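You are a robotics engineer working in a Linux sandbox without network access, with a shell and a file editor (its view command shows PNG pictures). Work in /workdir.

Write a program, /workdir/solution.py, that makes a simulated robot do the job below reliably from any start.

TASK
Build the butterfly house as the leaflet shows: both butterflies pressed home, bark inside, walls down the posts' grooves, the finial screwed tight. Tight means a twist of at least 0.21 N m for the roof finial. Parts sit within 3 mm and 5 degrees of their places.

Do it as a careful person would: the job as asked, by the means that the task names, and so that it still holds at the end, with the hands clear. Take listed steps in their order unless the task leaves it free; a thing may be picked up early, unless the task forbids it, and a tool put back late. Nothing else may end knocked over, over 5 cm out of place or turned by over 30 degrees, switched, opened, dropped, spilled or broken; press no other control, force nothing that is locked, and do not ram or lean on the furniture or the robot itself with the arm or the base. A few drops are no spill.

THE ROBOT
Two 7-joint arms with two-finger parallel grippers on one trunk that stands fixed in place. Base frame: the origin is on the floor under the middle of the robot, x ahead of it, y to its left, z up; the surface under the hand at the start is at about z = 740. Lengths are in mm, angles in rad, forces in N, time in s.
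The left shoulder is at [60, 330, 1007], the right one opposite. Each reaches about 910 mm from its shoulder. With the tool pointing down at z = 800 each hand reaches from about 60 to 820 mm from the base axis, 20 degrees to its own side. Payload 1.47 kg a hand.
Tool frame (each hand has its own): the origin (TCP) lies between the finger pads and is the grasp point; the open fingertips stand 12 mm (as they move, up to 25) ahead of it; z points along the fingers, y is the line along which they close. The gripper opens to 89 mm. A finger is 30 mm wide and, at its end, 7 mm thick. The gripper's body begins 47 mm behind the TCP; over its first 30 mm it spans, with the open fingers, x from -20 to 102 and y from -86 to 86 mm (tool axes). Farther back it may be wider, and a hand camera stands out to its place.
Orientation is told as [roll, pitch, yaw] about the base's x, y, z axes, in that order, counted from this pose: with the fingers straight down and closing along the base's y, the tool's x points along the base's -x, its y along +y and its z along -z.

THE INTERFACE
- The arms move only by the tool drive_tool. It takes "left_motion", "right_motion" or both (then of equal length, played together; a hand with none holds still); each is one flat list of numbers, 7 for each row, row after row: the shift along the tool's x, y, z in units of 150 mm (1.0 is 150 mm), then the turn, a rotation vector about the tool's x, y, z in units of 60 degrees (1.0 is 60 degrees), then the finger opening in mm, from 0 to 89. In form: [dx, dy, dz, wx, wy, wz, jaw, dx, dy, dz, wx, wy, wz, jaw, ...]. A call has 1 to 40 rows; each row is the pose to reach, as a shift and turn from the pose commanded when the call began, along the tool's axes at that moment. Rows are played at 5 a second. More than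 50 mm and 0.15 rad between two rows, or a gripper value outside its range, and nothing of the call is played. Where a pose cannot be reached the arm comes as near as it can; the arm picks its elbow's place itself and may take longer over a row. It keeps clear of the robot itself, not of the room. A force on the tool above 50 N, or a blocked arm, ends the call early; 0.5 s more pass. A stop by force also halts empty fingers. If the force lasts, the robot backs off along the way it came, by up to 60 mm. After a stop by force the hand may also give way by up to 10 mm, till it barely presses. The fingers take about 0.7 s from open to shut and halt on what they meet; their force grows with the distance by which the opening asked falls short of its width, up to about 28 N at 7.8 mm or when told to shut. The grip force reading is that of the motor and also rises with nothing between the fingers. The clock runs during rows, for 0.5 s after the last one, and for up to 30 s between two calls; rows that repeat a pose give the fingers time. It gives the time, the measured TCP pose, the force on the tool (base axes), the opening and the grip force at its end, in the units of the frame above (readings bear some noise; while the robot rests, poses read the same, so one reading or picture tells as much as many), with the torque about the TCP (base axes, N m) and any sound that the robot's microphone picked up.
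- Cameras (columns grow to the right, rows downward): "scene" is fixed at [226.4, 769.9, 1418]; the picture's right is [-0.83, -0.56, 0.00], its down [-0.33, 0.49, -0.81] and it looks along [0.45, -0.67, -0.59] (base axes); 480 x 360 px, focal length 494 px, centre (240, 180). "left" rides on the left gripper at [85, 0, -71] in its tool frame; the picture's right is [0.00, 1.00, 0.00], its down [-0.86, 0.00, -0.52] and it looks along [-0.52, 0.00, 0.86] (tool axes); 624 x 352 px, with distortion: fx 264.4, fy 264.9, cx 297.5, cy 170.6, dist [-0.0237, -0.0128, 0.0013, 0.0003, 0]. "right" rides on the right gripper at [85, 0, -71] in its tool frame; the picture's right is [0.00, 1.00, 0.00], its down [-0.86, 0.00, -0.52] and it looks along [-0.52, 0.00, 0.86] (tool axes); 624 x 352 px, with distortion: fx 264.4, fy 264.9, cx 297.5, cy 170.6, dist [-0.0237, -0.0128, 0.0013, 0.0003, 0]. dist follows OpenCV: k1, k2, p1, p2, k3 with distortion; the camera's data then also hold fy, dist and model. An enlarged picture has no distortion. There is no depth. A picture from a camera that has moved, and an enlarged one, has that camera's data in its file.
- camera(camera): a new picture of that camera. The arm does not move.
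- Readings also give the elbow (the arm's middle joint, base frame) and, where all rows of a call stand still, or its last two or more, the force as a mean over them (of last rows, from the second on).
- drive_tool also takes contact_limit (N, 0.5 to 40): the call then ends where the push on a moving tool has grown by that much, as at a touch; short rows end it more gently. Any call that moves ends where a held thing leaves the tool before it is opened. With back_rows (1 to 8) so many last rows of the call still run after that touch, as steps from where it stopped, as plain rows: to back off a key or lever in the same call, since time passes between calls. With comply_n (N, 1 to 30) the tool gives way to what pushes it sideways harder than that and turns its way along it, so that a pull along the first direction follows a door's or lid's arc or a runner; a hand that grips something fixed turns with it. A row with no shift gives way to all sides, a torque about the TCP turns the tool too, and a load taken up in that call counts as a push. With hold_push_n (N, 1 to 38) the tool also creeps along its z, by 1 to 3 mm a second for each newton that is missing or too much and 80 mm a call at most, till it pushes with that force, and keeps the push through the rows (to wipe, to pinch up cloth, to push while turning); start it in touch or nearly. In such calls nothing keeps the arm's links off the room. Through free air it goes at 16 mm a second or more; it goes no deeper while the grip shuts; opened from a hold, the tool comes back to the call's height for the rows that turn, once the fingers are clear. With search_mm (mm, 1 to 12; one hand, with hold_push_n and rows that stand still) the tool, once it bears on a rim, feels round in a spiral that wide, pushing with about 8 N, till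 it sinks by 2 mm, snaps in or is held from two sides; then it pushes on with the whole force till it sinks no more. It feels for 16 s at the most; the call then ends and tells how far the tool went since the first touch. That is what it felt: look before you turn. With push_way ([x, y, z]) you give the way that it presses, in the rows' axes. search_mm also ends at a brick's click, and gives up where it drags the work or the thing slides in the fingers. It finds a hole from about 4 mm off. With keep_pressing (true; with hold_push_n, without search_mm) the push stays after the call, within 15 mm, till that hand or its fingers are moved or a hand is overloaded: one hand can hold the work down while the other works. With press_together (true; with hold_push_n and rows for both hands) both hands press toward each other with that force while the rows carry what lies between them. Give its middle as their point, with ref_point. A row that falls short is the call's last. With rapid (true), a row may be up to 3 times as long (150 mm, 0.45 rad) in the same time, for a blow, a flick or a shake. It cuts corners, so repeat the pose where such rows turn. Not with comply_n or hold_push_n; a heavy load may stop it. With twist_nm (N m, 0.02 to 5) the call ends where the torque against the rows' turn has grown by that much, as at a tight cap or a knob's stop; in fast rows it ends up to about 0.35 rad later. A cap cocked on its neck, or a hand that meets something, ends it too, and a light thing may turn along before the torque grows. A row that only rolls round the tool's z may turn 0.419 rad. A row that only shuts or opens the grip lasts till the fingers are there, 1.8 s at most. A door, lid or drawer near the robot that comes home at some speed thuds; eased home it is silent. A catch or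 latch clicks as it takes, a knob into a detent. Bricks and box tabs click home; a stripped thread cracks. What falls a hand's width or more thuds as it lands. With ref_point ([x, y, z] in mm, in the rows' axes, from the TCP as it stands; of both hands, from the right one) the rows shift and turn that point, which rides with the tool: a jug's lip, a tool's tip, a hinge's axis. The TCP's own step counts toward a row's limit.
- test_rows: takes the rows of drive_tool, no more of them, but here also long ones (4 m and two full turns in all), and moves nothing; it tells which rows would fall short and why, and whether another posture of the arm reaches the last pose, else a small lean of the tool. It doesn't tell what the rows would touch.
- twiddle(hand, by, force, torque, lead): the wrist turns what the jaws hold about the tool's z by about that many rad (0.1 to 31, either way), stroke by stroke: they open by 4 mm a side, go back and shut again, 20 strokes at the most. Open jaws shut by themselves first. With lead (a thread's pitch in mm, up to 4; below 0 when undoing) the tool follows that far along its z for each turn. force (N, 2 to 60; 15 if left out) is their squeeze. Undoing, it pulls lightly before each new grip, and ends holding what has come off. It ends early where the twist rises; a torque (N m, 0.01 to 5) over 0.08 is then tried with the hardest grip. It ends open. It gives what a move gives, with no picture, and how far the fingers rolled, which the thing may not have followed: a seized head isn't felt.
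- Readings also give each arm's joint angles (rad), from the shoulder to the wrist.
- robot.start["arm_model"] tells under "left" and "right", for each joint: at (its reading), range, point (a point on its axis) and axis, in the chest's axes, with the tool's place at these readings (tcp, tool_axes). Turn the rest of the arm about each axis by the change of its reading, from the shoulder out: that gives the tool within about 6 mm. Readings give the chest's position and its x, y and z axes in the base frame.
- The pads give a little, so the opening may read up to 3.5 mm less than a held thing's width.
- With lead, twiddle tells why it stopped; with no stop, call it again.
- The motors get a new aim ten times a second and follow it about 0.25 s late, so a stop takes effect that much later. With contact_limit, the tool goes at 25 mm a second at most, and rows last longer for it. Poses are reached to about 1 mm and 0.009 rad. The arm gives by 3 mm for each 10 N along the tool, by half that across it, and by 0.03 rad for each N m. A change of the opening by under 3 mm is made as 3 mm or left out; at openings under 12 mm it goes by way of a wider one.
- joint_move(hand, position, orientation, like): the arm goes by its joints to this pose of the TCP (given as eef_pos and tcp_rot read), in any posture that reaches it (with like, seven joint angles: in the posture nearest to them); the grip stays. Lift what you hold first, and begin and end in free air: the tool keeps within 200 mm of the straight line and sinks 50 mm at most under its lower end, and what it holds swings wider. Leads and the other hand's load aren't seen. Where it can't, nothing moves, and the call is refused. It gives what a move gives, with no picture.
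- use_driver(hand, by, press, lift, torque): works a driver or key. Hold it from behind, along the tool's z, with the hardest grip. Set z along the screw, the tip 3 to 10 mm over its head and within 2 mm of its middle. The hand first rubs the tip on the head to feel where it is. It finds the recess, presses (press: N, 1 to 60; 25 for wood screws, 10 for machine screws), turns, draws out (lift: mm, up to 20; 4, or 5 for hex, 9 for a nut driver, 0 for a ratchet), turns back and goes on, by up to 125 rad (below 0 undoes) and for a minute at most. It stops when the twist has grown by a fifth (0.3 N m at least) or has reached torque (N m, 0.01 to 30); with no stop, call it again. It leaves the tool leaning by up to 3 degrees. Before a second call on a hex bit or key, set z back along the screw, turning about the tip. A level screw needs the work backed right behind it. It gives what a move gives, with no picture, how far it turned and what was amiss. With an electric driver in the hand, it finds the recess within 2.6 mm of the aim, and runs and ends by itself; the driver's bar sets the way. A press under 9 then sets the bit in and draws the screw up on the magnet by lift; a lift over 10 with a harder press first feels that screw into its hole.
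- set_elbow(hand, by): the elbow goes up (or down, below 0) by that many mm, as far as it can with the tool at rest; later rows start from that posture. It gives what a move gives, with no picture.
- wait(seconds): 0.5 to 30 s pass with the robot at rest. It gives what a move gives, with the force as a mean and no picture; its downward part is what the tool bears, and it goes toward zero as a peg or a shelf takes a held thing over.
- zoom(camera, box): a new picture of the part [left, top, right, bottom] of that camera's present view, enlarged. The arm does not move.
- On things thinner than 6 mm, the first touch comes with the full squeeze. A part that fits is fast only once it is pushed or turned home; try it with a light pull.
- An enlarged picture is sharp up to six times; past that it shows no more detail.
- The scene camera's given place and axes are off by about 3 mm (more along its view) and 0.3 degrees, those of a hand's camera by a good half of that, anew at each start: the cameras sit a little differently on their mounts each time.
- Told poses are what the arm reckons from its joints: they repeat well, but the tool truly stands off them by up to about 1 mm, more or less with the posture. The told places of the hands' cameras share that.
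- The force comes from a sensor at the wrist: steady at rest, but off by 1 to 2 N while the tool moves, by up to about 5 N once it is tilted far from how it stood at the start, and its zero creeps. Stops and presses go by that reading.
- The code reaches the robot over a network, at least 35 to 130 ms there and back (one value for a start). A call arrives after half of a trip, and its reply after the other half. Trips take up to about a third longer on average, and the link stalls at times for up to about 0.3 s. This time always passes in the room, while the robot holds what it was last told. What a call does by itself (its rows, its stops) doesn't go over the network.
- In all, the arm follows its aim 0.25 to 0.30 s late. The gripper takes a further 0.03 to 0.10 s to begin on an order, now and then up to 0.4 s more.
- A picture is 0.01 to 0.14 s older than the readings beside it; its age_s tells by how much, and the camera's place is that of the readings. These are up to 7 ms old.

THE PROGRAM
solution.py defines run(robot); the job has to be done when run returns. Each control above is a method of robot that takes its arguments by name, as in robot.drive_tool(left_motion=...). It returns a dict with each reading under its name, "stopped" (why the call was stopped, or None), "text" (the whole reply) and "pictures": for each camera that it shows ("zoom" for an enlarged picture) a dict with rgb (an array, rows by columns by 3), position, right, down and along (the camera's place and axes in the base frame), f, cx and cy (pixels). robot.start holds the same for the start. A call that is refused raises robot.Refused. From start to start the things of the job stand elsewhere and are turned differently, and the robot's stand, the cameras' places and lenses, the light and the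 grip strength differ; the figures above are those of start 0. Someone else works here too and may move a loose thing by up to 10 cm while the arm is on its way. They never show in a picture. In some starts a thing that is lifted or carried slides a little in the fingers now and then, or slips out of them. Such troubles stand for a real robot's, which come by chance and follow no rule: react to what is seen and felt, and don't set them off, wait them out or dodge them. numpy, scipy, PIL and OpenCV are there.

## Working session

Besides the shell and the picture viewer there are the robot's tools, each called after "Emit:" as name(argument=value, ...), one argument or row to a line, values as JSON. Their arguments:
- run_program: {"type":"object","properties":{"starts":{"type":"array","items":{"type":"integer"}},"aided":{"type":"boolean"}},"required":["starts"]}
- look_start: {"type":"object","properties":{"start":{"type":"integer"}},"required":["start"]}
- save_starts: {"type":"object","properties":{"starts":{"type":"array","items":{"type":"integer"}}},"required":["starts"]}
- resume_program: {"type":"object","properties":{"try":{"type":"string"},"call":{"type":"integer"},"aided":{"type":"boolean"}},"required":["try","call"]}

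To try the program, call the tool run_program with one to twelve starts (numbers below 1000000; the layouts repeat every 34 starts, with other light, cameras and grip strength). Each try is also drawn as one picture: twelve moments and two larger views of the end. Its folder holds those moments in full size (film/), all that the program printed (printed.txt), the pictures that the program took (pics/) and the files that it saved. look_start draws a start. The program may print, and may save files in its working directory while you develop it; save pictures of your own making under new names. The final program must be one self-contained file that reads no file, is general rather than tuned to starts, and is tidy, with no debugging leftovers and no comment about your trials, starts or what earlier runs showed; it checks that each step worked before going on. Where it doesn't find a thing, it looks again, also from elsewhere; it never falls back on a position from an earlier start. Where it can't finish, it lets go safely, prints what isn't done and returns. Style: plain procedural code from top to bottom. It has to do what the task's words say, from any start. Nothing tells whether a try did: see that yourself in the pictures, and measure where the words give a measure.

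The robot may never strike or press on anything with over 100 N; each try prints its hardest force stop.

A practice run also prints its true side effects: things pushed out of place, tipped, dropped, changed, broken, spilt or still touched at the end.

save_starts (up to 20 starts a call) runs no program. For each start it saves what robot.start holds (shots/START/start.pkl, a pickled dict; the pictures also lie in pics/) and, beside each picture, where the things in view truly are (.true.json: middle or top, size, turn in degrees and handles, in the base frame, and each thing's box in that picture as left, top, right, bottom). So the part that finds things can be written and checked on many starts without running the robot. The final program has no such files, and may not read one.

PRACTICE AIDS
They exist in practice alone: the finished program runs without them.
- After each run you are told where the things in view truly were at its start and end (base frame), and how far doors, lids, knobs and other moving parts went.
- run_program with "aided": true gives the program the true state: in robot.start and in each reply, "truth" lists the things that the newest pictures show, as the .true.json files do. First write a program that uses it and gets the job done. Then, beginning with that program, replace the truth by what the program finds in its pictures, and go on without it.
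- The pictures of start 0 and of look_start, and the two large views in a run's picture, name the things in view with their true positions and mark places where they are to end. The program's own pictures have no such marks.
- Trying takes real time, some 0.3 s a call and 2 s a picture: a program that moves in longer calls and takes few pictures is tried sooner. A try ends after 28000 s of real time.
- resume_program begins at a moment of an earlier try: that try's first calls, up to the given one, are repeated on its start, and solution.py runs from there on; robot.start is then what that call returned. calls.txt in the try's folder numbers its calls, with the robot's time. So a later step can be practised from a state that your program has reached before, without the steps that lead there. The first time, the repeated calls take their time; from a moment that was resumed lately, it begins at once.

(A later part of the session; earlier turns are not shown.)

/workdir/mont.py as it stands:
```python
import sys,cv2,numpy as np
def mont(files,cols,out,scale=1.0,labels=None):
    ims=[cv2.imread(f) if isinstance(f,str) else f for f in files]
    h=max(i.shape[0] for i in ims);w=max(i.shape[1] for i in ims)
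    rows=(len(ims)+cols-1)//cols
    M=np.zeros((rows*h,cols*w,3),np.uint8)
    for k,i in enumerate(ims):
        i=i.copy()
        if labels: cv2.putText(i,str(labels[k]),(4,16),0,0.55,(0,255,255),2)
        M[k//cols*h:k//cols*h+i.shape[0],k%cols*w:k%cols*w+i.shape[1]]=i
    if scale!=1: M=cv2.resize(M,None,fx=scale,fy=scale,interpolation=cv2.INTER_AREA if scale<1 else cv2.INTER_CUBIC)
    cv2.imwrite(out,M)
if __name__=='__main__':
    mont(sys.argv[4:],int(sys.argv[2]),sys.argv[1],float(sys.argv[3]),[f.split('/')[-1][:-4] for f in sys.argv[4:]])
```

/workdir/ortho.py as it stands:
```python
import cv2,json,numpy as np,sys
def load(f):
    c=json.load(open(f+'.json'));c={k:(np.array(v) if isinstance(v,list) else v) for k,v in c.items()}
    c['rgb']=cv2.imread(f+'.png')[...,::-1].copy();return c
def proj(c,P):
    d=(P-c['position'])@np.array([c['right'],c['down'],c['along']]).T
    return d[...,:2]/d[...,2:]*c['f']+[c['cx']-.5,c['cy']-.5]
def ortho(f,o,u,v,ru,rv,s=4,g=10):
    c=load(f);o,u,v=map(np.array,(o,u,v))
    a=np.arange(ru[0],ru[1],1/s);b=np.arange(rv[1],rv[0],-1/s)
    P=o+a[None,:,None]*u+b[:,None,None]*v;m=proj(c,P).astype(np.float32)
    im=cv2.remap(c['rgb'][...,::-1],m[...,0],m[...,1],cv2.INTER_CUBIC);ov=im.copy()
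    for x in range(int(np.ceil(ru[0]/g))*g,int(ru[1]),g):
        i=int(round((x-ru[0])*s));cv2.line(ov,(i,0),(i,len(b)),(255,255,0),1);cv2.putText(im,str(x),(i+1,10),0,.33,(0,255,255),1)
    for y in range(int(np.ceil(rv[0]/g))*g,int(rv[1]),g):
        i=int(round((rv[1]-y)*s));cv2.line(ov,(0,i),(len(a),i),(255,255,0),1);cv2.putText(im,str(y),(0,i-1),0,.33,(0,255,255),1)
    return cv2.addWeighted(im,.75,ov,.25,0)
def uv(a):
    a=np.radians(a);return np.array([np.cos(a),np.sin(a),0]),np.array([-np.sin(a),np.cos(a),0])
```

```bash
cd /workdir; cat solution.py; cat dev.py; cat show.sh seg.sh
```

```text
import sys; sys.path.insert(0,'/workdir')
import dev
from dev import *
from truths import truth
def hover_at(thing,way):
    hand=way['hand'];base=way['place']['base']
    U=shifted(way['pose'],(way['place']['sunk']+20)*Z)@inv(thing['grip'])
    travel(hand,follow(hand,way['postures'][2:],shifted(U,-8*Z))[0])
    return line_up(thing,way,inv(base['pose'])@way['pose'] if base else way['pose'])
def release(thing,way,T):
    hand=way['hand'];set_gap(hand,way['grasp']['open']);seat_in(thing,way['place']['base'],T)
    glide(hand,tool(hand)@pose((0,0,-60)),speed=100)
    if not refit(thing,close_views(hand,thing['kind'],T)): log('NOT SEEN')
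def one(seat,fl):
    thing,r=next(((t,r) for t in things_of(seat[0]) if not t['done'] and t['pose'] is not None for r in [route(t,goal_for(seat,fl))] if r),(None,None))
    for n in range(5):
        if not r: log('NO ROUTE',seat[0]);return
        a,b=r[0];log('MOVE',seat[0],[(a['hand'],a['grasp']['lean'],a['grasp']['width'],b['place']['base'] and b['place']['base']['kind']) for a,b in r]);hand=a['hand']
        if take(thing,a,b['pose'][:3,3]+b['place']['sunk']*Z):
            T=hover_at(thing,b)
            if 'butterfly' in seat[0] and len(r)==1:
                trim(hand,shifted(T,14*Z)@inv(thing['grip']),thing['grip'][:3,3]);ok=steer(hand,T@inv(thing['grip']),speed=5,contact_limit=3)
            else: ok=lower(thing,b,T)
            left=lambda:((tool(hand)@thing['grip'])-T)[:3,3].round(1)
            log('LEFT',ok,left())
            if 'butterfly' in seat[0] and len(r)==1:
                for f in (6,10,14,18,22,26,30):
                    press(hand,f);log('LEFT',f,left())
                    if f>=10 and left()[2]>10.5: break
            release(thing,b,T);log('SEAT',ypr(inv(fl['pose'])@thing['pose']).round(1))
            if len(r)==1: break
        if thing['pose'] is None: break
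        r=route(thing,goal_for(seat,fl))
    thing['done']=True
def run(robot):
    begin(robot);spy();world(truth(start_no()%34));gauge();fl=things_of('floor')[0]
    for step in STEPS[:1]:
        for seat in step[1:]:
            try: one(seat,fl)
            except Trouble as e:
                log('TROUBLE',e)
                for h in HANDS:
                    if load(h): lose(load(h))
import sys,os,json,time
sys.path.insert(0,'/workdir')
import glob as _g
for _f in sorted(_g.glob('/workdir/src/*.py')): exec(compile(open(_f).read(),_f,'exec'))
from ortho import load as load_pic
from mont import mont
np.set_printoptions(precision=2,suppress=True,linewidth=170)
def V(f,corr=(0,0,0)):
    c=load_pic(f);return make_view(c,tuple(np.round(c['position']/3)),corr)
def draw(view,items,blockers=[],scale=1,im=None):
    im=cv2.resize(view['rgb'][...,::-1],None,fx=scale,fy=scale,interpolation=cv2.INTER_CUBIC) if im is None else im
    for model,T in items:
        p,px,n,l=visible_edges(model,T,view,blockers+view['blockers'],most=900)
        if not len(p): continue
        w,s=edge_peaks(view,px,n,7);ok=(s*np.exp(-.5*(w/1.2)**2)).max(1)>.3
        for q,o in zip(px,ok): cv2.circle(im,tuple(np.rint(((q+.5)*scale-.5)*8).astype(int)),5,(0,255,0) if o else (255,0,255),-1,cv2.LINE_AA,3)
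    return im
def ypr(T):
    return np.r_[T[:3,3],Rotation.from_matrix(T[:3,:3]).as_euler('ZYX')/DEG]
import pickle
SURV=[0,4,5,6,9,17,22,27,32]
def survey_data(s):
    vs,tr=pickle.load(open(f'/workdir/runs/011_start{s}/views.pkl','rb'))
    for v in vs:
        v['smooth']=cv2.GaussianBlur(v['rgb'].astype(np.float32),(0,0),0.7);v['blockers']=[(gripper_solids(round(v['gap']))[:-3],v['tool'],1.5)]
    return vs,tr
def remount(v,corr):
    C=shifted(inv(v['from base']),inv(v['from base'])[:3,:3]@corr);return dict(v,eye=C[:3,3],**{'from base':inv(C)})
KIND={'butterfly house floor':'floor','grooved corner post':'post','plain back wall':'back wall','one-slot side wall':'side wall','three-slot front wall':'front wall','bark strip':'bark','butterfly house roof':'roof','copper nectar cup':'cup','roof finial':'finial','orange stem butterfly':'orange butterfly','blue stem butterfly':'blue butterfly'}
def true_pose(t):
    k=KIND[t['name']];c=np.array(t['centre'])
    mid={'floor':(0,-33,122),'post':(0,0,80.5),'bark':(0,0,62.5),'roof':(0,0,34.5),'cup':(0,0,14),'finial':(0,0,20)}.get(k,(0,0,74.5) if 'wall' in k else (0,2,29.5))
    R=rot(Z*(t['yaw']+(90 if k=='bark' else 0))*DEG)
    if 'butterfly' in k or t['tilt']>30: R=R@rot(X*t['tilt']*DEG)
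    T=pose(c,R)@pose(-np.array(mid))
    if k in('floor','roof','cup') and t['tilt']==0 and abs(T[2,3]-740)<1.1: T[2,3]=740
    return k,T
@functools.cache
def tiles_of(s):
    vs,tr=survey_data(s);o={}
    for h in HANDS:
        c=mount_error([v for v in vs if v['hand']==h and v['tag']=='cal'][0])
        o[h]=[remount(v,c) for v in vs if v['hand']==h and v['tag'] in('full','tile','cal')]
    return o,[true_pose(t) for t in tr]
def ortho_m(views,T,ru,rv,s=3,g=10):
    a=np.arange(ru[0],ru[1],1/s);b=np.arange(rv[1],rv[0],-1/s)
    P=at(T,np.stack(np.broadcast_arrays(a[None],b[:,None],0.),-1));im=np.zeros(P.shape[:2]+(3,),np.uint8)
    for v in sorted(views,key=lambda v:v['f']):
        px=project(v,P)[0];ok=in_picture(v,px);im[ok]=cv2.remap(v['rgb'][...,::-1],px.astype(np.float32),None,cv2.INTER_CUBIC)[ok]
    ov=im.copy()
    for x in range(int(np.ceil(ru[0]/g))*g,int(ru[1]),g):
        i=int(round((x-ru[0])*s));cv2.line(ov,(i,0),(i,len(b)),(255,255,0),1)
        if x%(2*g)==0: cv2.putText(im,str(x),(i+1,10),0,.33,(0,0,255),1)
    for y in range(int(np.ceil(rv[0]/g))*g,int(rv[1]),g):
        i=int(round((rv[1]-y)*s));cv2.line(ov,(0,i),(len(a),i),(255,255,0),1);cv2.putText(im,str(y),(0,i-1),0,.33,(0,0,255),1)
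    return cv2.addWeighted(im,.75,ov,.25,0)
def true_racks(tr):
    W=[T for k,T in tr if 'wall' in k];P=[T for k,T in tr if k=='post'];B=sorted([T for k,T in tr if k=='bark'],key=lambda T:-T[1,3]);o={}
    F=[T for k,T in tr if k=='front wall'][0];Bk=[T for k,T in tr if k=='back wall'][0];d=(Bk-F)[:3,3]
    c=np.mean([T[:3,3] for T in W],0);o['wall rack']=yawed(np.arctan2(d[1],d[0])/DEG-np.arctan2(100,-104)/DEG,(*c[:2],740))
    P=sorted(P,key=lambda T:T[1,3]);d=(P[-1]-P[0])[:3,3];c=np.mean([T[:3,3] for T in P],0);o['post rack']=yawed(np.arctan2(d[1],d[0])/DEG,(*c[:2],740))
    d=(B[1]-B[0])[:3,3];o['bark rack']=yawed(np.arctan2(d[1],d[0])/DEG,(*B[0][:2,3],740))@pose((91,0,0))
    return o
ALL=("leaflet","floor","wall rack","bark rack","post rack","roof","side wall","side wall","back wall","front wall","post","post","post","post","bark","bark","orange butterfly","blue butterfly","cup","finial")
def versus(thing,tr):
    "distance of the middle and angle to the nearest true pose"
    k=thing['kind'];c=[T for j,T in tr if j==k]
    if not c or thing['pose'] is None: return (0,0)
    m=SHAPES[k]['middle'];T=thing['pose'];U=min(c,key=lambda U:norm(at(U,m)-at(T,m)))
    n={'roof':4,'cup':72,'bark':2,'post rack':2,'wall rack':2}.get(k,2 if 'wall' in k else 1)
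    return norm(at(U,m)-at(T,m)),(min(apart(U,T@yawed(360*i/n))[1] for i in range(n)) if k!='finial' else abs(np.arccos(T[2,2])-np.arccos(U[2,2]))/DEG)
def world(tr):
    "things from a truth list"
    NOW['things']=[];tr=[true_pose(t) for t in tr if t['name'] in KIND];R={}
    for k,T in true_racks(tr).items(): R[k]=add_thing(k);R[k]['pose']=T@pose((0,2.5,0)) if k=='wall rack' else T
    add_thing('leaflet')['pose']=pose((885,-123,740))
    for k,T in tr:
        t=add_thing(k);seat_in(t,R.get('wall rack' if k in WALLS else k+' rack'),T)
LOGF=[None]
def log(*a):
    if LOGF[0] is None: LOGF[0]=open('log.txt','w')
    print('%6.1f'%NOW['read']['t'],*a,file=LOGF[0],flush=True)
def start_no(): return int(os.path.basename(os.getcwd()).split('start')[1]) if 'start' in os.getcwd() else int(os.environ.get('START',0))
def status(h):
    r=NOW['read'];return f"{h[0]} at {ypr(tool(h))[:3].round(1)} gap {r[h+'_finger_gap']} f {r[h+'_ft_force']} m {r[h+'_moment']}"
STD=('t','text','pictures','truth','stopped','chest position','chest axes')
TRUTH={};COUNT=[0]
def spy(pictures=True):
    "log calls and fits; save overlays"
    g=globals();_order=g['order'];_fit=g['fit_edges']
    def order(control,**a):
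        r=_order(control,**a);COUNT[0]+=1
        if r.get('truth'): TRUTH['now']=r['truth']
        if control!='zoom':
            h=a.get('hand') or ('left' if 'left_motion' in a else 'right' if 'right_motion' in a else TRUTH.get('hand','left'));TRUTH['hand']=h
            ex={k:v for k,v in r.items() if k not in STD and not k.startswith(('left_','right_','stopped')) and 'joints allow' not in k}
            log('#%d'%COUNT[0],control[:5],{k:v for k,v in a.items() if 'motion' not in k and k not in('hand','position','orientation','like','push_way')} or '',status(h),(r.get('stopped') or '').split(':')[-1][:45],ex or '')
        return r
    def fit_edges(model,T0,errors,views,blockers,about=None,searches=1):
        f=_fit(model,T0,errors,views,blockers,about,searches);who=sys._getframe(1);name=who.f_code.co_name
        if name in('refit','refit_held','check','side_view'):
            th=who.f_locals.get('thing') or who.f_locals['base'];k=th['kind'];tr=[true_pose(t) for t in TRUTH.get('now',[]) if KIND.get(t['name'])==k];d=''
            if tr:
                m=SHAPES[k]['middle'];U=min((T for _,T in tr),key=lambda U:norm(at(U,m)-at(f['pose'],m)));d='vs truth %s'%(at(f['pose'],m)-at(U,m)).round(1)
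            n=COUNT[0];log('   FIT',name,k,'m%.2f'%f['match'],'len%d'%f['length'],'moved %.1f mm %.1f deg'%apart(T0,f['pose']),ypr(f['pose']).round(1),'err',error_at(f,f['pose'][:3,3]).round(2),d)
            if pictures:
                os.makedirs('fits',exist_ok=True)
                pickle.dump(dict(kind=k,T0=T0,fit=f,errors=errors,about=about,views=[{a:b for a,b in v.items() if a not in('smooth','shares','blockers')}|dict(bl=[(b[1],len(b[0])) for b in v['blockers']]) for v in views],things=[(t['kind'],t['pose'] if not t['held'] else tool(t['held'])@t['grip'],t is th,t['base'] is th) for t in NOW['things']]),open(f'fits/{n:04d}_{name}_{k.replace(" ","")}.pkl','wb'))
                cv2.imwrite(f'fits/{n:04d}_{name}_{k.replace(" ","")}.jpg',np.vstack([draw(v,[(model,f['pose'])],blockers) for v in views]),[1,85])
        return f
    g['order']=order;g['fit_edges']=fit_edges
def gauge():
    for h in HANDS:
        set_gap(h,89);e=mount_error(take_view(h,(130,200,470,352)));log('mount',h,e)
        if e is not None: NOW['mount'][h]=e

def sheet(run,names,cols=2,out='tmp/a.png',scale=1):
    "names: 'prefix:index' of overlay strips"
    ims=[]
    for n in names:
        n,_,i=n.partition(':');f=sorted(_g.glob(f'/workdir/runs/{run}/fits/*{n}*.jpg'))[0];im=cv2.imread(f);k=im.shape[0]//350
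        ims+=[im[350*j:350*j+350] for j in ([int(c) for c in i] if i else range(k)) if j<k]
    ims+=[ims[0]*0]*(-len(ims)%cols)
    im=np.vstack([np.hstack(ims[i:i+cols]) for i in range(0,len(ims),cols)]);cv2.imwrite('/workdir/'+out,cv2.resize(im,None,fx=scale,fy=scale,interpolation=cv2.INTER_AREA))
def rec(run,name):
    "a saved fit: kind, T0, fit, views, things"
    r=pickle.load(open(sorted(_g.glob(f'/workdir/runs/{run}/fits/*{name}*.pkl'))[0],'rb'))
    for v in r['views']:
        v['smooth']=cv2.GaussianBlur(v['rgb'].astype(np.float32),(0,0),0.7);v['blockers']=[(gripper_solids(round(v['gap']))[:-3],v['tool'],1.5)]+[(gripper_solids(40),T,2.) for T,n in v['bl'][1:2]]
    r['known']=[(SHAPES[k]['solids'],T,1.) for k,T,me,member in r['things'] if T is not None and not me and not member and k!='leaflet'];return r
def shrink(v,point,most=6):
    k=most/(v['f']/norm(point-v['eye']))
    if k>=1: return v
    w,h=int(624*k),int(350*k);k=w/624;rgb=cv2.resize(v['rgb'],None,fx=k,fy=k,interpolation=cv2.INTER_AREA)
    return dict(v,rgb=rgb,smooth=cv2.GaussianBlur(rgb.astype(np.float32),(0,0),0.7),f=v['f']*k,centre=(v['centre']+.5)*k-.5)
#!/bin/bash
# show.sh run  : the main events
grep -E "MOVE|LEFT|TROUBLE|NO ROUTE|NOT SEEN|SEAT|heard|NOTE" runs/$1/log.txt | sed -E "s/ f \[.*m \[[^]]*\]//" | cut -c1-${2:-130}
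#!/bin/bash
sed -E 's/ m \[[^]]*\]//; s/the force on the tool changed by as much as/STOP/; s/\{.contact_limit.: ([0-9])\}/c\1/; s/ err \[[^]]*\]//; s/ +/ /g' runs/$1/log.txt | awk -v a=$2 -v b=$3 '$1>=a && $1<=b' | cut -c1-${4:-150}
```

```bash
cd /workdir; cat src/a_shapes.py
```

```text
"""Builds the butterfly house that the leaflet shows.

Lengths are in mm. A pose is a 4 x 4 matrix. Every thing is modelled by convex solids; the same
models serve to find it in pictures and to keep the arms clear of it.
"""
import contextlib
import functools
import itertools

import cv2
import numpy as np
from scipy.sparse.csgraph import dijkstra
from scipy.spatial import ConvexHull
from scipy.spatial.transform import Rotation

DEG = np.pi / 180
X, Y, Z = np.eye(3)
HANDS = ("left", "right")
RNG = np.random.default_rng(0)
EDGE_DATA = ("edge", "along", "n1", "n2", "smooth")


# ---------------------------------------------------------------- poses

def pose(place=(0, 0, 0), turn=None):
    T = np.eye(4)
    T[:3, 3] = place
    if turn is not None:
        T[:3, :3] = turn
    return T


def rot(vector):
    return Rotation.from_rotvec(vector).as_matrix()


def rotvec(R):
    return Rotation.from_matrix(R[:3, :3]).as_rotvec()


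def yawed(degrees, place=(0, 0, 0)):
    return pose(place, rot(Z * degrees * DEG))


def inv(T):
    return pose(-T[:3, :3].T @ T[:3, 3], T[:3, :3].T)


def at(T, points):
    return np.asarray(points, float) @ T[:3, :3].T + T[:3, 3]


def shifted(T, by):
    return pose(T[:3, 3] + by, T[:3, :3])


def turned(T, vector, about):
    R = rot(vector)
    return pose(about - R @ about, R) @ T


def norm(v):
    return np.linalg.norm(v, axis=-1)


def unit(v):
    return v / np.maximum(norm(v), 1e-9)[..., None]


def apart(A, B):
    """Distance and angle (degrees) between two poses."""
    return norm(A[:3, 3] - B[:3, 3]), norm(rotvec(inv(A) @ B)) / DEG


# ---------------------------------------------------------------- shapes

def solid(points, colour=None):
    """A convex solid: its face planes, triangles and creases."""
    points = np.array(points, float)
    hull = ConvexHull(points)
    normals = hull.equations[:, :3]
    creases = [(*points[np.delete(hull.simplices[i], k)], normals[i], normals[j])
               for i, others in enumerate(hull.neighbors) for k, j in enumerate(others)
               if i < j and normals[i] @ normals[j] < 0.99999]
    first = np.unique(hull.equations.round(4) + 0.0, axis=0, return_index=True)[1]
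    return dict(points=points, colour=colour, planes=hull.equations[first], normals=normals,
                triangles=points[hull.simplices], creases=creases, low=points.min(0), high=points.max(0))


def box(xs, ys, zs, colour=None):
    return solid(list(itertools.product(xs, ys, zs)), colour)


def taper(levels, colour=None, centre=(0, 0)):
    """A stack of rectangles, each given as (z, half length, half width)."""
    return solid([(centre[0] + i * a, centre[1] + j * b, z)
                  for z, a, b in levels for i in (-1, 1) for j in (-1, 1)], colour)


def lathe(levels, colour=None, centre=(0, 0), sides=24):
    """A stack of circles, each given as (z, radius)."""
    angles = np.arange(sides) * 2 * np.pi / sides
    grow = 1 / np.cos(np.pi / sides / 1.25)
    return solid([(centre[0] + grow * r * np.cos(a), centre[1] + grow * r * np.sin(a), z)
                  for z, r in levels for a in angles], colour)


def outside(piece, points):
    """How far points lie outside a solid (below zero: inside)."""
    return (points @ piece["planes"][:, :3].T + piece["planes"][:, 3]).max(-1)


def filled(solids, cuts, points):
    full = np.any([outside(s, points) < 0 for s in solids], axis=0)
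    return full & ~np.any([outside(c, points) < 0.01 for c in cuts], axis=0) if cuts else full


def shape(solids, cuts=(), step=1.0):
    """A thing's model: solids less cuts, with points along its edges and points on its skin."""
    rows = []
    for piece in list(solids) + list(cuts):
        for a, b, n1, n2 in piece["creases"]:
            count = max(1, round(norm(b - a) / step))
            rows += [(a + (b - a) * (k + 0.5) / count, (b - a) / count, n1, n2) for k in range(count)]
    point, along, n1, n2 = np.array(rows).transpose(1, 0, 2)
    angles = (np.arange(16) + 0.37) * np.pi / 8
    ring = n1[:, None] * np.cos(angles)[:, None] + np.cross(unit(along), n1)[:, None] * np.sin(angles)[:, None]
    share = filled(solids, cuts, point[:, None] + 0.2 * ring).mean(1)
    smooth = (n1 * n2).sum(1) > np.cos(24 * DEG)
    keep = (share > 0) & (share < 1) & (smooth | (share != 0.5))
    triangles = np.concatenate([s["triangles"] for s in solids])
    areas = norm(np.cross(triangles[:, 1] - triangles[:, 0], triangles[:, 2] - triangles[:, 0])) / 2
    pick = RNG.choice(len(areas), 1500, p=areas / areas.sum())
    skin = (triangles[pick] * RNG.dirichlet([1, 1, 1], len(pick))[..., None]).sum(1)
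    normal = np.concatenate([s["normals"] for s in solids])[pick]
    colour = np.array([s["colour"] for s in solids for _ in s["triangles"]])[pick]
    bare = filled(solids, cuts, skin - 0.1 * normal) & ~filled(solids, (), skin + 0.1 * normal)
    corners = np.concatenate([s["points"] for s in solids])
    return dict(solids=solids, edge=point[keep], along=along[keep], n1=n1[keep], n2=n2[keep], smooth=smooth[keep],
                skin=skin[bare], normal=normal[bare], colour=colour[bare], area=np.full(bare.sum(), areas.sum() / len(pick)),
                corners=corners, middle=(corners.min(0) + corners.max(0)) / 2, size=norm(np.ptp(corners, axis=0)))


def merged(members):
    """One model of several, each given with its pose."""
    model = {key: np.concatenate([at(T, m[key]) for m, T in members]) for key in ("edge", "skin", "corners")}
    model.update({key: np.concatenate([m[key] @ T[:3, :3].T for m, T in members]) for key in ("along", "n1", "n2", "normal")})
    model.update({key: np.concatenate([m[key] for m, T in members]) for key in ("smooth", "colour", "area")})
    model["solids"] = [solid(at(T, s["points"]), s["colour"]) for m, T in members for s in m["solids"]]
    return dict(model, middle=members[0][0]["middle"], size=norm(np.ptp(model["corners"], axis=0)))


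def slot(x, y, length, width, zs):
    return box((x - length / 2, x + length / 2), (y - width / 2, y + width / 2), zs)


def floor_shape():
    cuts = [slot(x, y, 12.6, 12.6, (8, 20)) for x in (-45, 45) for y in (-45, 45)]
    cuts += [slot(x, 0, 11, 41, (10, 20)) for x in (-19, 19)]
    cuts += [lathe([(8, r), (20, r)], centre=c) for r, c in ((15.5, (0, -98)), (4.2, (-52, -108)), (4.2, (52, -108)))]
    return shape([box((-72, 72), (-132, 66), (0, 20), "cedar"), lathe([(20, 3), (244, 3)], "cedar", sides=16)], cuts)


def post_shape():
    grooves = [[(x, y * w, z) for x in (4, 10) for y in (-1, 1) for z, w in levels]
               for levels in (((11, 3.5), (155, 3.5)), ((155, 3.5), (161, 5.4)))]
    cuts = [solid(np.array(g)[:, order]) for g in grooves for order in ([0, 1, 2], [1, 0, 2])]
    return shape([taper([(11, 10, 10), (161, 10, 10)], "ivory"),
                  taper([(0, 3.5, 3.5), (3, 6, 6), (11, 6, 6)], "ivory")], cuts)


def wall_shape(colour, openings):
    cuts = [solid([(x + 4 * np.cos(a), y, 78 + (half - 4) * np.sign(np.sin(a)) + 4 * np.sin(a))
                   for a in np.arange(7.5, 360, 15) * DEG for y in (-3, 3)]) for x, half in openings]
    return shape([taper([(0, 38, 2), (3, 40, 3), (146, 40, 3), (149, 38, 2)], colour)], cuts)


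def butterfly_shape(colour, fore):
    hind = [(15, 0), (19.9, -4.5), (19.4, -11), (13.4, -15.7), (6.4, -14.1), (2.3, -8)]
    wings = [solid([(side * x, y, z + 0.25 * x) for x, y in [(1.5, 0)] + outline for z in (49.8, 52.8)], colour)
             for outline in (fore, hind) for side in (-1, 1)]
    return shape([lathe([(0, 2.7), (1.3, 4), (11, 4)], "pine"), lathe([(11, 6.7), (15, 6.7)], "green"),
                  lathe([(15, 3.8), (38.9, 3.8)], "green"), box((-7, 7), (-11.8, 11.8), (38.9, 51.5), "black")] + wings,
                 step=0.6)


def rack_shape(length, width, cuts):
    return shape([taper([(0, length / 2, width / 2), (20, length / 2, width / 2)], "slate")], cuts)


POST_SEATS = (-75, -25, 25, 75)
WALL_SEATS = ((-52, -50), (52, -50), (-52, 50), (52, 50))
BARK_SEATS = (-90, -40)
STEM_SEATS = (18, 85)
SHAPES = {
    "floor": floor_shape(),
    "post": post_shape(),
    "back wall": wall_shape("pink", []),
    "side wall": wall_shape("teal", [(0, 38)]),
    "front wall": wall_shape("yellow", [(-21, 32), (0, 46), (21, 32)]),
    "bark": shape([taper([(0, 18.5, 3.5), (2.5, 20, 5), (122.5, 20, 5), (125, 18.5, 3.5)], "brown")]),
    "roof": shape([taper([(6, 74, 74), (10, 74, 74), (47, 16, 16)], "red"), taper([(47, 16, 16), (69, 16, 16)], "ivory"),
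                   taper([(0, 64, 64), (6, 64, 64)], "ivory")], [slot(0, 0, 7.4, 7.4, (47, 69))]),
    "cup": shape([lathe([(0, 13.4), (2.5, 15), (28, 15)], "copper", sides=32)],
                 [lathe([(4, 12.8), (28, 12.8)], sides=32)], 0.6),
    "finial": shape([lathe([(0, 14.3), (20, 14.3), (26, 10), (33, 3.8)], "brown", sides=32),
                     lathe([(33, 3.8), (40, 2)], "brown", sides=16)], [lathe([(0, 3.5), (12, 3.5)])], 0.6),
    "orange butterfly": butterfly_shape("orange", [(19.2, 2.5), (22.5, 6.9), (24.1, 15.4), (21.9, 20), (11.9, 17.1), (4, 10.6)]),
    "blue butterfly": butterfly_shape("blue", [(19.9, 1.3), (23.7, 7), (23, 13.1), (17.7, 17.1), (9.7, 16.4), (3.7, 11.4)]),
    "leaflet": shape([solid([(x + 0.5 * up, y, 0.866 * up) for x in (0, 2) for y in (-213, 213) for up in (0, 305)],
                            "paper")], step=2),
    "post rack": rack_shape(200, 56, [slot(x, 0, 13, 13, (8, 20)) for x in POST_SEATS]),
    "wall rack": rack_shape(210, 140, [slot(x, y, 82.5, 7.2, (6, 20)) for x, y in WALL_SEATS]),
    "bark rack": rack_shape(230, 70, [slot(x, 0, 11.5, 41.5, (8, 20)) for x in BARK_SEATS]
                            + [lathe([(8, 4.7), (20, 4.7)], centre=(x, 0)) for x in STEM_SEATS]),
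    "wrist": shape([taper([(-250, 52, 52), (-150, 45, 45)], "ivory")], step=10),
    "hand": shape([box((-58, 108), (-86, 86), (-150, 25), "black")], step=10),
    "forearm": shape([taper([(-330, 55, 55), (50, 55, 55)], "ivory", (-15, 0))], step=10),
}


def tip_reach(gap):
    """How far the fingertips stand ahead of the TCP at this opening."""
    return np.sqrt(52 ** 2 - (gap / 2 - 9) ** 2) - 26.5


def finger_solids(gap):
    """Pads, their backs and the linkage, in the tool's frame."""
    half, tip = gap / 2, tip_reach(gap)
    elbow = [np.interp(gap, (0, 10, 30, 60, 89), v) for v in ((52, 57.5, 66, 77.5, 86), (-39.5, -42, -49, -58, -71))]
    pieces = [[(x, half + y, tip + z) for x, z in ((-16, -42), (16, -42), (-16, -3), (16, -3), (-13, 0), (13, 0))
               for y in (0, 6.6)],
              [(x, half + y, tip + z) for x, z in ((-8.5, -42), (8.5, -42), (-8.5, -15), (8.5, -15), (-4, -10.3), (4, -10.3))
               for y in (6.6, 13.4)],
              [(x, y, z) for x in (-15, 15) for y, z in ((half + 2, tip - 42), (half + 16, tip - 42), (10, -55), (40, -55))],
              [(x, y, z) for x in (-8, 8) for y, z in ((half + 16, tip - 42), (elbow[0], elbow[1] + 4),
                                                       (elbow[0], elbow[1] - 4), (40, elbow[1] - 26))]]
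    return [solid(np.array(p) * (1, side, 1), "black") for p in pieces for side in (-1, 1)]
```

```bash
cd /workdir; cat src/b_arms.py src/c_fit.py
```

```text
# ---------------------------------------------------------------- the arms and the room that they need

TABLE = 740.0
SHOULDER = {"left": np.array([60, 330, 1007.0]), "right": np.array([60, -330, 1007.0])}
SIDE = {"left": 1, "right": -1}
SIGNS = {"left": np.array([-1, 1, -1, 1, -1, 1, -1.0]), "right": np.ones(7)}
LOWEST = np.array([-3.054, -2.024, -3.054, 0.5, -3.054, -1.658, -3.054])
HIGHEST = np.array([3.054, 2.059, 3.054, 3.0, 3.054, 2.4, 3.054])
UPPER_ARM, FOREARM, WRIST = np.array([[52.5, 0, 293], [-77.5, 0, 342.5], [-76, 0, 97]])
FLANGE = yawed(180, (0, 0, 150))
DOWN = np.diag([-1.0, 1, -1])
CAMERA = pose((85, 0, -70.5), np.array([[0, 1, 0], [-0.855, 0, -0.5186], [-0.5186, 0, 0.855]]).T)
HOUSING = [taper([(-47, 21, 49), (-105, 30, 49), (-150, 37.5, 38)]), box((-58, -30), (-16, 16), (-122, -85)),
           solid(at(CAMERA, list(itertools.product((-15, 15), (-15, 15), (-30, -1))))),
           solid([(x, y, z) for x, z in ((30, -112), (30, -148), (104, -100), (88, -88)) for y in (-12, 12)])]
LINK_BALLS = ((4, np.outer(np.arange(-300, 1, 50), Z), 60), (5, np.array([[-40, 0, 0]]), 62),
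              (6, np.outer(np.arange(-135, -20, 22), Z), 52))


def spin(axis, angle):
    """Turns about the y axis (1) or the z axis (2) by an array of angles."""
    i, j = (axis + 1) % 3, (axis + 2) % 3
    R = np.zeros(np.shape(angle) + (3, 3))
    R[..., axis, axis] = 1
    R[..., i, i] = R[..., j, j] = np.cos(angle)
    R[..., j, i] = np.sin(angle)
    R[..., i, j] = -R[..., j, i]
    return R


def forward(hand, q):
    """The poses of the seven joints and of the tool, for one posture or for many."""
    q = np.asarray(q) * SIGNS[hand]
    frames = [pose(SHOULDER[hand])]
    for k, offset in enumerate((0, 0, 0, UPPER_ARM, FOREARM, 0, WRIST)):
        link = np.zeros(q.shape[:-1] + (4, 4))
        link[..., :3, :3], link[..., :3, 3], link[..., 3, 3] = spin(2 - k % 2, q[..., k]), offset, 1
        frames.append(frames[-1] @ link)
    return frames[1:] + [frames[-1] @ FLANGE]


def postures(hand, T):
    """The postures that bring the tool to a pose, sampled along the last joint."""
    q7 = np.linspace(-2.9, 2.9, 120)
    flange = T @ inv(FLANGE)
    R6 = flange[:3, :3] @ spin(2, -q7)
    wrist = flange[:3, 3] - R6 @ WRIST - SHOULDER[hand]
    cosine = (norm(wrist) ** 2 - norm(UPPER_ARM) ** 2 - norm(FOREARM) ** 2) / (2 * norm(UPPER_ARM) * norm(FOREARM))
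    q7, R6, wrist, cosine = (v[np.abs(cosine) < 1] for v in (q7, R6, wrist, cosine))
    q4 = np.arccos(cosine) + np.arccos(unit(UPPER_ARM) @ unit(FOREARM))
    seen4, seen6 = UPPER_ARM @ spin(1, q4) + FOREARM, np.einsum("nij,ni->nj", R6, wrist)
    cosine = seen4[:, 2] / np.hypot(seen6[:, 0], seen6[:, 2])
    q7, R6, q4, seen4, seen6, cosine = (v[np.abs(cosine) < 1] for v in (q7, R6, q4, seen4, seen6, cosine))
    q6 = -np.arccos(cosine) - np.arctan2(seen6[:, 0], seen6[:, 2])
    seen5 = np.einsum("nij,nj->ni", spin(1, q6), seen6)
    q5 = np.arctan2(seen4[:, 1], seen4[:, 0]) - np.arctan2(seen5[:, 1], seen5[:, 0])
    R3 = R6 @ spin(1, -q6) @ spin(2, -q5) @ spin(1, -q4)
    q1, q2, q3 = np.arctan2(R3[:, 1, 2], R3[:, 0, 2]), np.arccos(R3[:, 2, 2].clip(-1, 1)), np.arctan2(R3[:, 2, 1], -R3[:, 2, 0])
    Q = np.r_[np.c_[q1, q2, q3, q4, q5, q6, q7], np.c_[q1 + np.pi, -q2, q3 + np.pi, q4, q5, q6, q7]]
    return ((Q + np.pi) % (2 * np.pi) - np.pi) * SIGNS[hand]


def strain(Q):
    """How awkward postures are: near a joint's end, stretched, twisted or with a straight wrist."""
    spare = np.minimum(Q - LOWEST, HIGHEST - Q)
    cost = 12 * (np.maximum(0.5 - spare, 0) ** 2).sum(-1) + 0.25 * (Q[..., [0, 2, 4]] ** 2).sum(-1)
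    return np.where((spare.min(-1) > 0.15) & (Q[..., 5] > 0.25), cost + np.maximum(0.6 - Q[..., 5], 0), np.inf)


def follow(hand, Q, T):
    """The postures that the arm takes on a short straight way from the postures Q to the pose T (nan: none)."""
    for _ in range(12):
        frames = forward(hand, Q)
        tool = frames[7]
        miss = np.c_[(T[:3, 3] - tool[:, :3, 3]) / 300,
                     Rotation.from_matrix(T[:3, :3] @ tool[:, :3, :3].transpose(0, 2, 1)).as_rotvec()]
        if norm(miss).max() < 1e-3:
            break
        axes = np.stack([frames[k][:, :3, 2 - k % 2] for k in range(7)], 1) * SIGNS[hand][:, None]
        arms = np.stack([tool[:, :3, 3] - frames[k][:, :3, 3] for k in range(7)], 1)
        rates = np.concatenate([np.cross(axes, arms) / 300, axes], 2)
        step = (rates @ np.linalg.solve(rates.transpose(0, 2, 1) @ rates + 1e-4 * np.eye(6), miss[..., None]))[..., 0]
        Q = Q + step / np.maximum(1, norm(step) / 0.25)[:, None]
    return np.where(norm(miss)[:, None] < 2e-3, Q, np.nan)


def dots(solids, spacing):
    """Points spread over the skins of solids, their corners among them."""
    points = [s["points"] for s in solids]
    for triangle in np.concatenate([s["triangles"] for s in solids]):
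        n = int(norm(triangle - np.roll(triangle, 1, 0)).max() * 1.5 / spacing) + 1
        points.append(np.array([(i, j, n - i - j) for i in range(n + 1) for j in range(n + 1 - i)]) / n @ triangle)
    points = np.concatenate(points)
    return points[np.sort(np.unique(np.rint(points / spacing), axis=0, return_index=True)[1])]


@functools.cache
def gripper_solids(gap):
    return finger_solids(gap) + HOUSING


@functools.cache
def gripper_balls(gap, coarse=False):
    """Points on the gripper, with the room that each needs around it."""
    solids = gripper_solids(gap)
    groups = ((solids[:8], 14, 3), (solids[8:], 22, 8)) if coarse else ((solids[:4], 6, 1), (solids[4:], 12, 5))
    return np.concatenate([np.c_[points, np.full(len(points), room)]
                           for group, spacing, room in groups for points in [dots(group, spacing)]])


@functools.cache
def part_balls(kind):
    points = dots(SHAPES[kind]["solids"], 5 + SHAPES[kind]["size"] / 30)
    return np.c_[points, np.zeros(len(points))]


def placed(T, balls):
    """Balls (x, y, z, radius) as carried by one pose or by many."""
    centres = balls[:, :3] @ np.swapaxes(T[..., :3, :3], -1, -2) + T[..., None, :3, 3]
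    return np.concatenate([centres, np.broadcast_to(balls[:, 3:], centres.shape[:-1] + (1,))], -1)


def link_balls(frames):
    return np.concatenate([placed(frames[k], np.c_[points, np.full(len(points), radius)])
                           for k, points, radius in LINK_BALLS], -2)


def clearance(balls, things, enough=25.0, table=TABLE):
    """The least room between each set of balls and the table or the things."""
    flat = balls.reshape(-1, 4)
    room = np.minimum(flat[:, 2] - flat[:, 3] - table, enough)
    low, high = (flat[:, :3] - flat[:, 3:] - enough).T.copy(), (flat[:, :3] + flat[:, 3:] + enough).T.copy()
    for thing in things:
        model = SHAPES[thing["kind"]]
        corners = at(thing["pose"], model["corners"])
        near = np.flatnonzero(low[2] < corners[:, 2].max())
        for k in (0, 1):
            near = near[(low[k, near] < corners[:, k].max()) & (high[k, near] > corners[:, k].min())]
        if len(near):
            local = at(inv(thing["pose"]), flat[near, :3])
            for piece in model["solids"]:
                beyond = norm(local - local.clip(piece["low"], piece["high"]))
                close = beyond - flat[near, 3] < room[near]
                distance = outside(piece, local[close])
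                distance = np.where(distance > 0, np.maximum(distance, beyond[close]), distance) - flat[near[close], 3]
                room[near[close]] = np.minimum(room[near[close]], distance)
    return room.reshape(balls.shape[:-1]).min(-1)


def within_reach(hand, poses):
    return all(norm(at(T, (0, 0, -247)) - SHOULDER[hand]) < 720 and SIDE[hand] * T[1, 3] > -270 for T in poses)


def reach(hand, poses, things):
    """The easiest postures for straight moves from the first of the poses to each other one, and their strain."""
    if not within_reach(hand, poses):
        return None
    Q = postures(hand, poses[0])
    cost = strain(Q)
    if not np.isfinite(cost).any():
        return None
    Q = Q[np.argsort(cost)[:min(np.isfinite(cost).sum(), 25):3]]
    Q = np.stack([Q] + [follow(hand, Q, T) for T in poses[1:]], 1)
    Q = Q[np.isfinite(strain(Q)).all(1)]
    if len(Q):
        Q = Q[clearance(link_balls(forward(hand, Q)), things, 10.0).min(1) > 5]
    if not len(Q):
        return None
    cost = strain(Q).max(1)
    return Q[cost.argmin()], cost.min()


def find_way(hand, start, goal, balls, things):
    """Postures to pass on a free way from one posture to another, with these balls riding on the tool."""
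    def room(Q):
        frames = forward(hand, Q)
        tips = placed(frames[7], balls)
        spare = clearance(np.concatenate([tips, link_balls(frames)], 1), things, 40.0)
        return frames[7], np.minimum(spare, tips[..., 0].min(1) - 240)

    def is_free(a, b):
        swing = norm(forward(hand, a)[7][:3, 3] - forward(hand, b)[7][:3, 3]) + 200 * np.abs(a - b).max()
        tools, spare = room(np.linspace(a, b, int(swing / 14) + 3))
        far = norm(tools[:, None, :3, 3] - ends[:, :3, 3])
        return (spare > np.minimum(wanted, (np.minimum(room_at_ends, wanted) - 3 + 0.25 * far).min(1))).all()

    nodes = np.array([start, goal])
    ends, room_at_ends = room(nodes)
    for wanted, count in ((30, 0), (30, 12), (18, 25), (10, 60)):
        for T, q in zip(ends, nodes[:2]):
            inward = unit((SHOULDER[hand] - T[:3, 3]) * (1, 1, 0))
            for up, back, *aside in RNG.uniform((30, -30, -90, -90), (230, 150, 90, 90), (count, 4)):
                via = follow(hand, q[None], shifted(T, up * Z + back * inward + RNG.random() * np.r_[aside, 0]))
                if np.isfinite(strain(via)[0]) and room(via)[1][0] > wanted:
                    nodes = np.r_[nodes, via]
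        length = norm((nodes[:, None] - nodes) * (1.5, 1.5, 1, 1.2, 0.6, 0.6, 0.4)) + 0.4
        free = set()
        for _ in range(6 * count + 1):
            before = dijkstra(length, indices=1, return_predecessors=True)[1]
            if before[0] < 0:
                break
            route = [0]
            while route[-1] != 1:
                route.append(before[route[-1]])
            for a, b in zip(route, route[1:]):
                if (a, b) not in free and not is_free(nodes[a], nodes[b]):
                    length[a, b] = length[b, a] = 0
                    break
                free.add((a, b))
            else:
                return nodes[route]
    return None


# ---------------------------------------------------------------- fitting a model to the edges in pictures

def project(view, points):
    """Pixels and depths of points."""
    d = at(view["from base"], points)
    depth = np.maximum(d[..., 2], 1.0)
    return d[..., :2] / depth[..., None] * view["f"] + view["centre"], d[..., 2]


def in_picture(view, pixels, border=0):
    height, width = view["rgb"].shape[:2]
    return (pixels >= border).all(-1) & (pixels[..., 0] <= width - 1 - border) & (pixels[..., 1] <= height - 1 - border)


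def hidden(points, eye, blockers):
    """Which points have a solid between them and the eye. A blocker is (solids, pose, how far it is widened)."""
    covered = np.zeros(len(points), bool)
    for solids, T, widen in blockers:
        start, end = at(inv(T), points), at(inv(T), eye)
        way = end - start
        for piece in solids:
            middle = (piece["low"] + piece["high"]) / 2
            nearest = np.clip(((middle - start) * way).sum(1) / (way * way).sum(1), 0, 1)
            near = ~covered & (norm(start + nearest[:, None] * way - middle) < norm(piece["high"] - middle) + widen + 1)
            if near.any():
                planes = piece["planes"]
                offset = start[near] @ planes[:, :3].T + planes[:, 3] - widen
                rate = way[near] @ planes[:, :3].T
                t = -offset / np.where(np.abs(rate) < 1e-9, 1e-9, rate)
                enter, leave = np.where(rate <= -1e-9, t, 0).max(1), np.where(rate > -1e-9, t, 1).min(1)
                covered[near] = np.maximum(enter, 0) < np.minimum(leave, 1)
    return covered


def visible_edges(model, T, view, blockers, most=350):
    """Edge points that a view should show: their places, pixels, normals in the picture and lengths in pixels."""
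    eye = view["eye"]
    sight = at(inv(T), eye) - model["edge"]
    outline = ((sight * model["n1"]).sum(1) > 0) != ((sight * model["n2"]).sum(1) > 0)
    use = outline | ~model["smooth"]
    points = at(T, model["edge"][use])
    pixels, depth = project(view, points)
    along = project(view, at(T, (model["edge"] + model["along"])[use]))[0] - pixels
    length = norm(along) * ((depth > 30) & in_picture(view, pixels, 4))
    spacing = max(3.0, length.sum() / (2 * most))
    count = np.diff(np.floor(np.cumsum(np.r_[0, length]) / spacing))
    index = np.flatnonzero(count)
    index = index[~hidden(points[index], eye, [(model["solids"], T, -0.12)] + blockers)]
    return points[index], pixels[index], unit(along[index]) @ np.array([[0, 1], [-1, 0]]), count[index] * spacing


def pixel_rates(view, points, normals, about):
    """How far each point moves along its normal in the picture for a shift and a turn about a point."""
    d = at(view["from base"], points)
    rate = np.c_[normals, -(normals * d[:, :2]).sum(1) / d[:, 2]] * (view["f"] / d[:, 2:]) @ view["from base"][:3, :3]
    return np.c_[rate, np.cross(points - about, rate)]


def edge_peaks(view, pixels, normals, reach):
    """The changes of colour met along each normal: their offsets in pixels and their strengths (0 to 1)."""
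    offsets = np.arange(-reach - 2, reach + 3, dtype=float)
    line = pixels[:, None] + offsets[:, None] * normals[:, None]
    across = (normals @ np.array([[0, 1], [-1, 0]]))[:, None]
    profile = sum(cv2.remap(view["smooth"], (line + k * across).astype(np.float32), None, cv2.INTER_LINEAR,
                            borderMode=cv2.BORDER_REPLICATE) for k in (-1.5, 0, 1.5)) / 3
    slope = norm(profile[:, 2:] - profile[:, :-2]) / 2
    before, here, after = slope[:, :-2], slope[:, 1:-1], slope[:, 2:]
    contrast = here / (1.5 + 0.018 * profile[:, 2:-2].mean(-1))
    strength = contrast ** 2 / (1 + contrast ** 2) * ((here > before) & (here >= after))
    for k in (2, 3):
        wider = np.pad(here, ((0, 0), (k, k)))
        strength *= here > 0.3 * np.maximum(wider[:, :-2 * k], wider[:, 2 * k:])
    where = offsets[2:-2] + 0.5 * (after - before) / np.maximum(2 * here - before - after, 1e-6) * (strength > 0)
    best = np.argsort(-strength, axis=1)[:, :min(8, reach + 1)]
    return np.take_along_axis(where, best, 1), np.take_along_axis(strength, best, 1)


def doubt(shift, tilt, yaw, height=None):
    """Standard errors of a pose in the base's axes (mm and degrees), as a matrix."""
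    return np.diag([shift, shift, shift if height is None else height, tilt * DEG, tilt * DEG, yaw * DEG])


def search_edges(rates, where, strength, weight, start, spread):
    """A random search, narrowing down, for the step that brings the most edge points onto peaks."""
    centre, root = start, np.eye(len(start)) * spread
    reach = int(np.abs(where).max()) + 2
    grid = np.arange(-reach, reach + 0.1, 0.5)
    rows = np.arange(len(rates))[:, None]
    for _ in range(7):
        blur = np.clip(0.35 * np.median(norm(rates @ root)), 1.2, 6)
        table = (strength[..., None] * np.exp(-0.5 * ((where[..., None] - grid) / blur) ** 2)).max(1)
        table = (table - table.mean(1, keepdims=True) * min(1, reach / blur / 8)) * weight[:, None]
        tries = centre + RNG.normal(size=(700, len(start))) @ root.T
        tries[0] = centre
        cell = np.clip(np.rint((rates @ (tries - start).T + reach) * 2).astype(int), 0, len(grid) - 1)
        score = table[rows, cell].sum(0) / weight.sum() - 0.004 * (tries ** 2).sum(1)
        elite = tries[np.argsort(-score)[:40]]
        centre = elite[:10].mean(0)
        root = np.linalg.cholesky((elite - centre).T @ (elite - centre) / 40 + 1e-8 * np.eye(len(start)))
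    return centre


def fit_edges(model, T0, errors, views, blockers, about=None, searches=1):
    """The pose near T0, within its standard errors, at which the model's edges lie on those in the views.

    Views from other arm postures than the last one's get a small shift of their own. Returns the pose, the share
    of the edges found, and the standard errors that remain."""
    about = at(T0, model["middle"]) if about is None else about
    stands = [s for s in dict.fromkeys(v["stand"] for v in views) if s != views[-1]["stand"]]
    state = np.zeros(6 + 3 * len(stands))
    result = dict(pose=T0, match=0.0, errors=errors, about=about, length=0.0)
    stages = [1.0, 0.5][:searches] + [None, None]
    for number, spread in enumerate(stages):
        step = errors @ state[:6]
        T = shifted(turned(T0, step[3:], about), step[:3])
        rates, where, strength, weight = [], [], [], []
        for view in views:
            own = slice(6 + 3 * stands.index(view["stand"]), 9 + 3 * stands.index(view["stand"])) \
                if view["stand"] in stands else None
            nudge = 0.8 * state[own] if own else np.zeros(3)
            points, pixels, normals, length = visible_edges(model, shifted(T, nudge), view, blockers + view["blockers"])
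            if len(points) < 5:
                continue
            rate = pixel_rates(view, points, normals, about + step[:3])
            full = np.zeros((len(points), len(state)))
            full[:, :6] = rate @ errors
            if own:
                full[:, own] = 0.8 * rate[:, :3]
            reach = int(np.clip(2.5 * spread * np.percentile(norm(full), 80), 7, 70)) if spread else 7
            peaks = edge_peaks(view, pixels, normals, reach)
            for store, value in zip((rates, where, strength, weight), (full, *peaks, length)):
                store.append(value)
        if not rates:
            return result
        rates, where, strength, weight = map(np.concatenate, (rates, where, strength, weight))
        start = state
        if spread:
            few = slice(None, None, 1 + len(rates) // 400)
            state = search_edges(rates[few], where[few], strength[few], weight[few], start, spread)
        for blur in (2.0, 1.5, 1.2, 1.0, 1.0) if number < len(stages) - 1 else (1.0, 0.8, 0.7, 0.7):
            miss = where - (rates @ (state - start))[:, None]
            likely = strength * np.exp(-0.5 * (miss / blur) ** 2)
            best = likely.argmax(1)[:, None]
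            miss, likely = np.take_along_axis(miss, best, 1)[:, 0], likely.max(1)
            trust = likely * weight / 12
            information = (rates * trust[:, None]).T @ rates + np.eye(len(state))
            state = state + np.linalg.solve(information, rates.T @ (trust * miss) - state)
    step = errors @ state[:6]
    found = (strength * np.exp(-0.5 * ((where - (rates @ (state - start))[:, None]) / 1.2) ** 2)).max(1)
    left = errors @ np.linalg.cholesky(np.linalg.inv(information)[:6, :6])
    return dict(pose=shifted(turned(T0, step[3:], about), step[:3]), match=found @ weight / weight.sum(),
                errors=left, about=about + step[:3], length=weight.sum())


def error_at(fit, point):
    """The standard error of a fit at a point, along the base's axes."""
    return norm(fit["errors"][:3] + np.cross(fit["errors"][3:].T, point - fit["about"]).T)


def make_view(picture, stand, correction=(0, 0, 0)):
    """A picture with its camera's pose; the correction is a shift of the camera along its own axes."""
    axes = np.array([picture["right"], picture["down"], picture["along"]], float).T
    axes = Rotation.from_matrix(axes).as_matrix()
    eye = picture["position"] + axes @ correction
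    rgb = np.asarray(picture["rgb"])
    return dict(rgb=rgb, smooth=cv2.GaussianBlur(rgb.astype(np.float32), (0, 0), 0.7), f=picture["f"], stand=stand,
                centre=np.array([picture["cx"], picture["cy"]]) - 0.5, eye=eye, blockers=[],
                **{"from base": inv(pose(eye, axes))})
```

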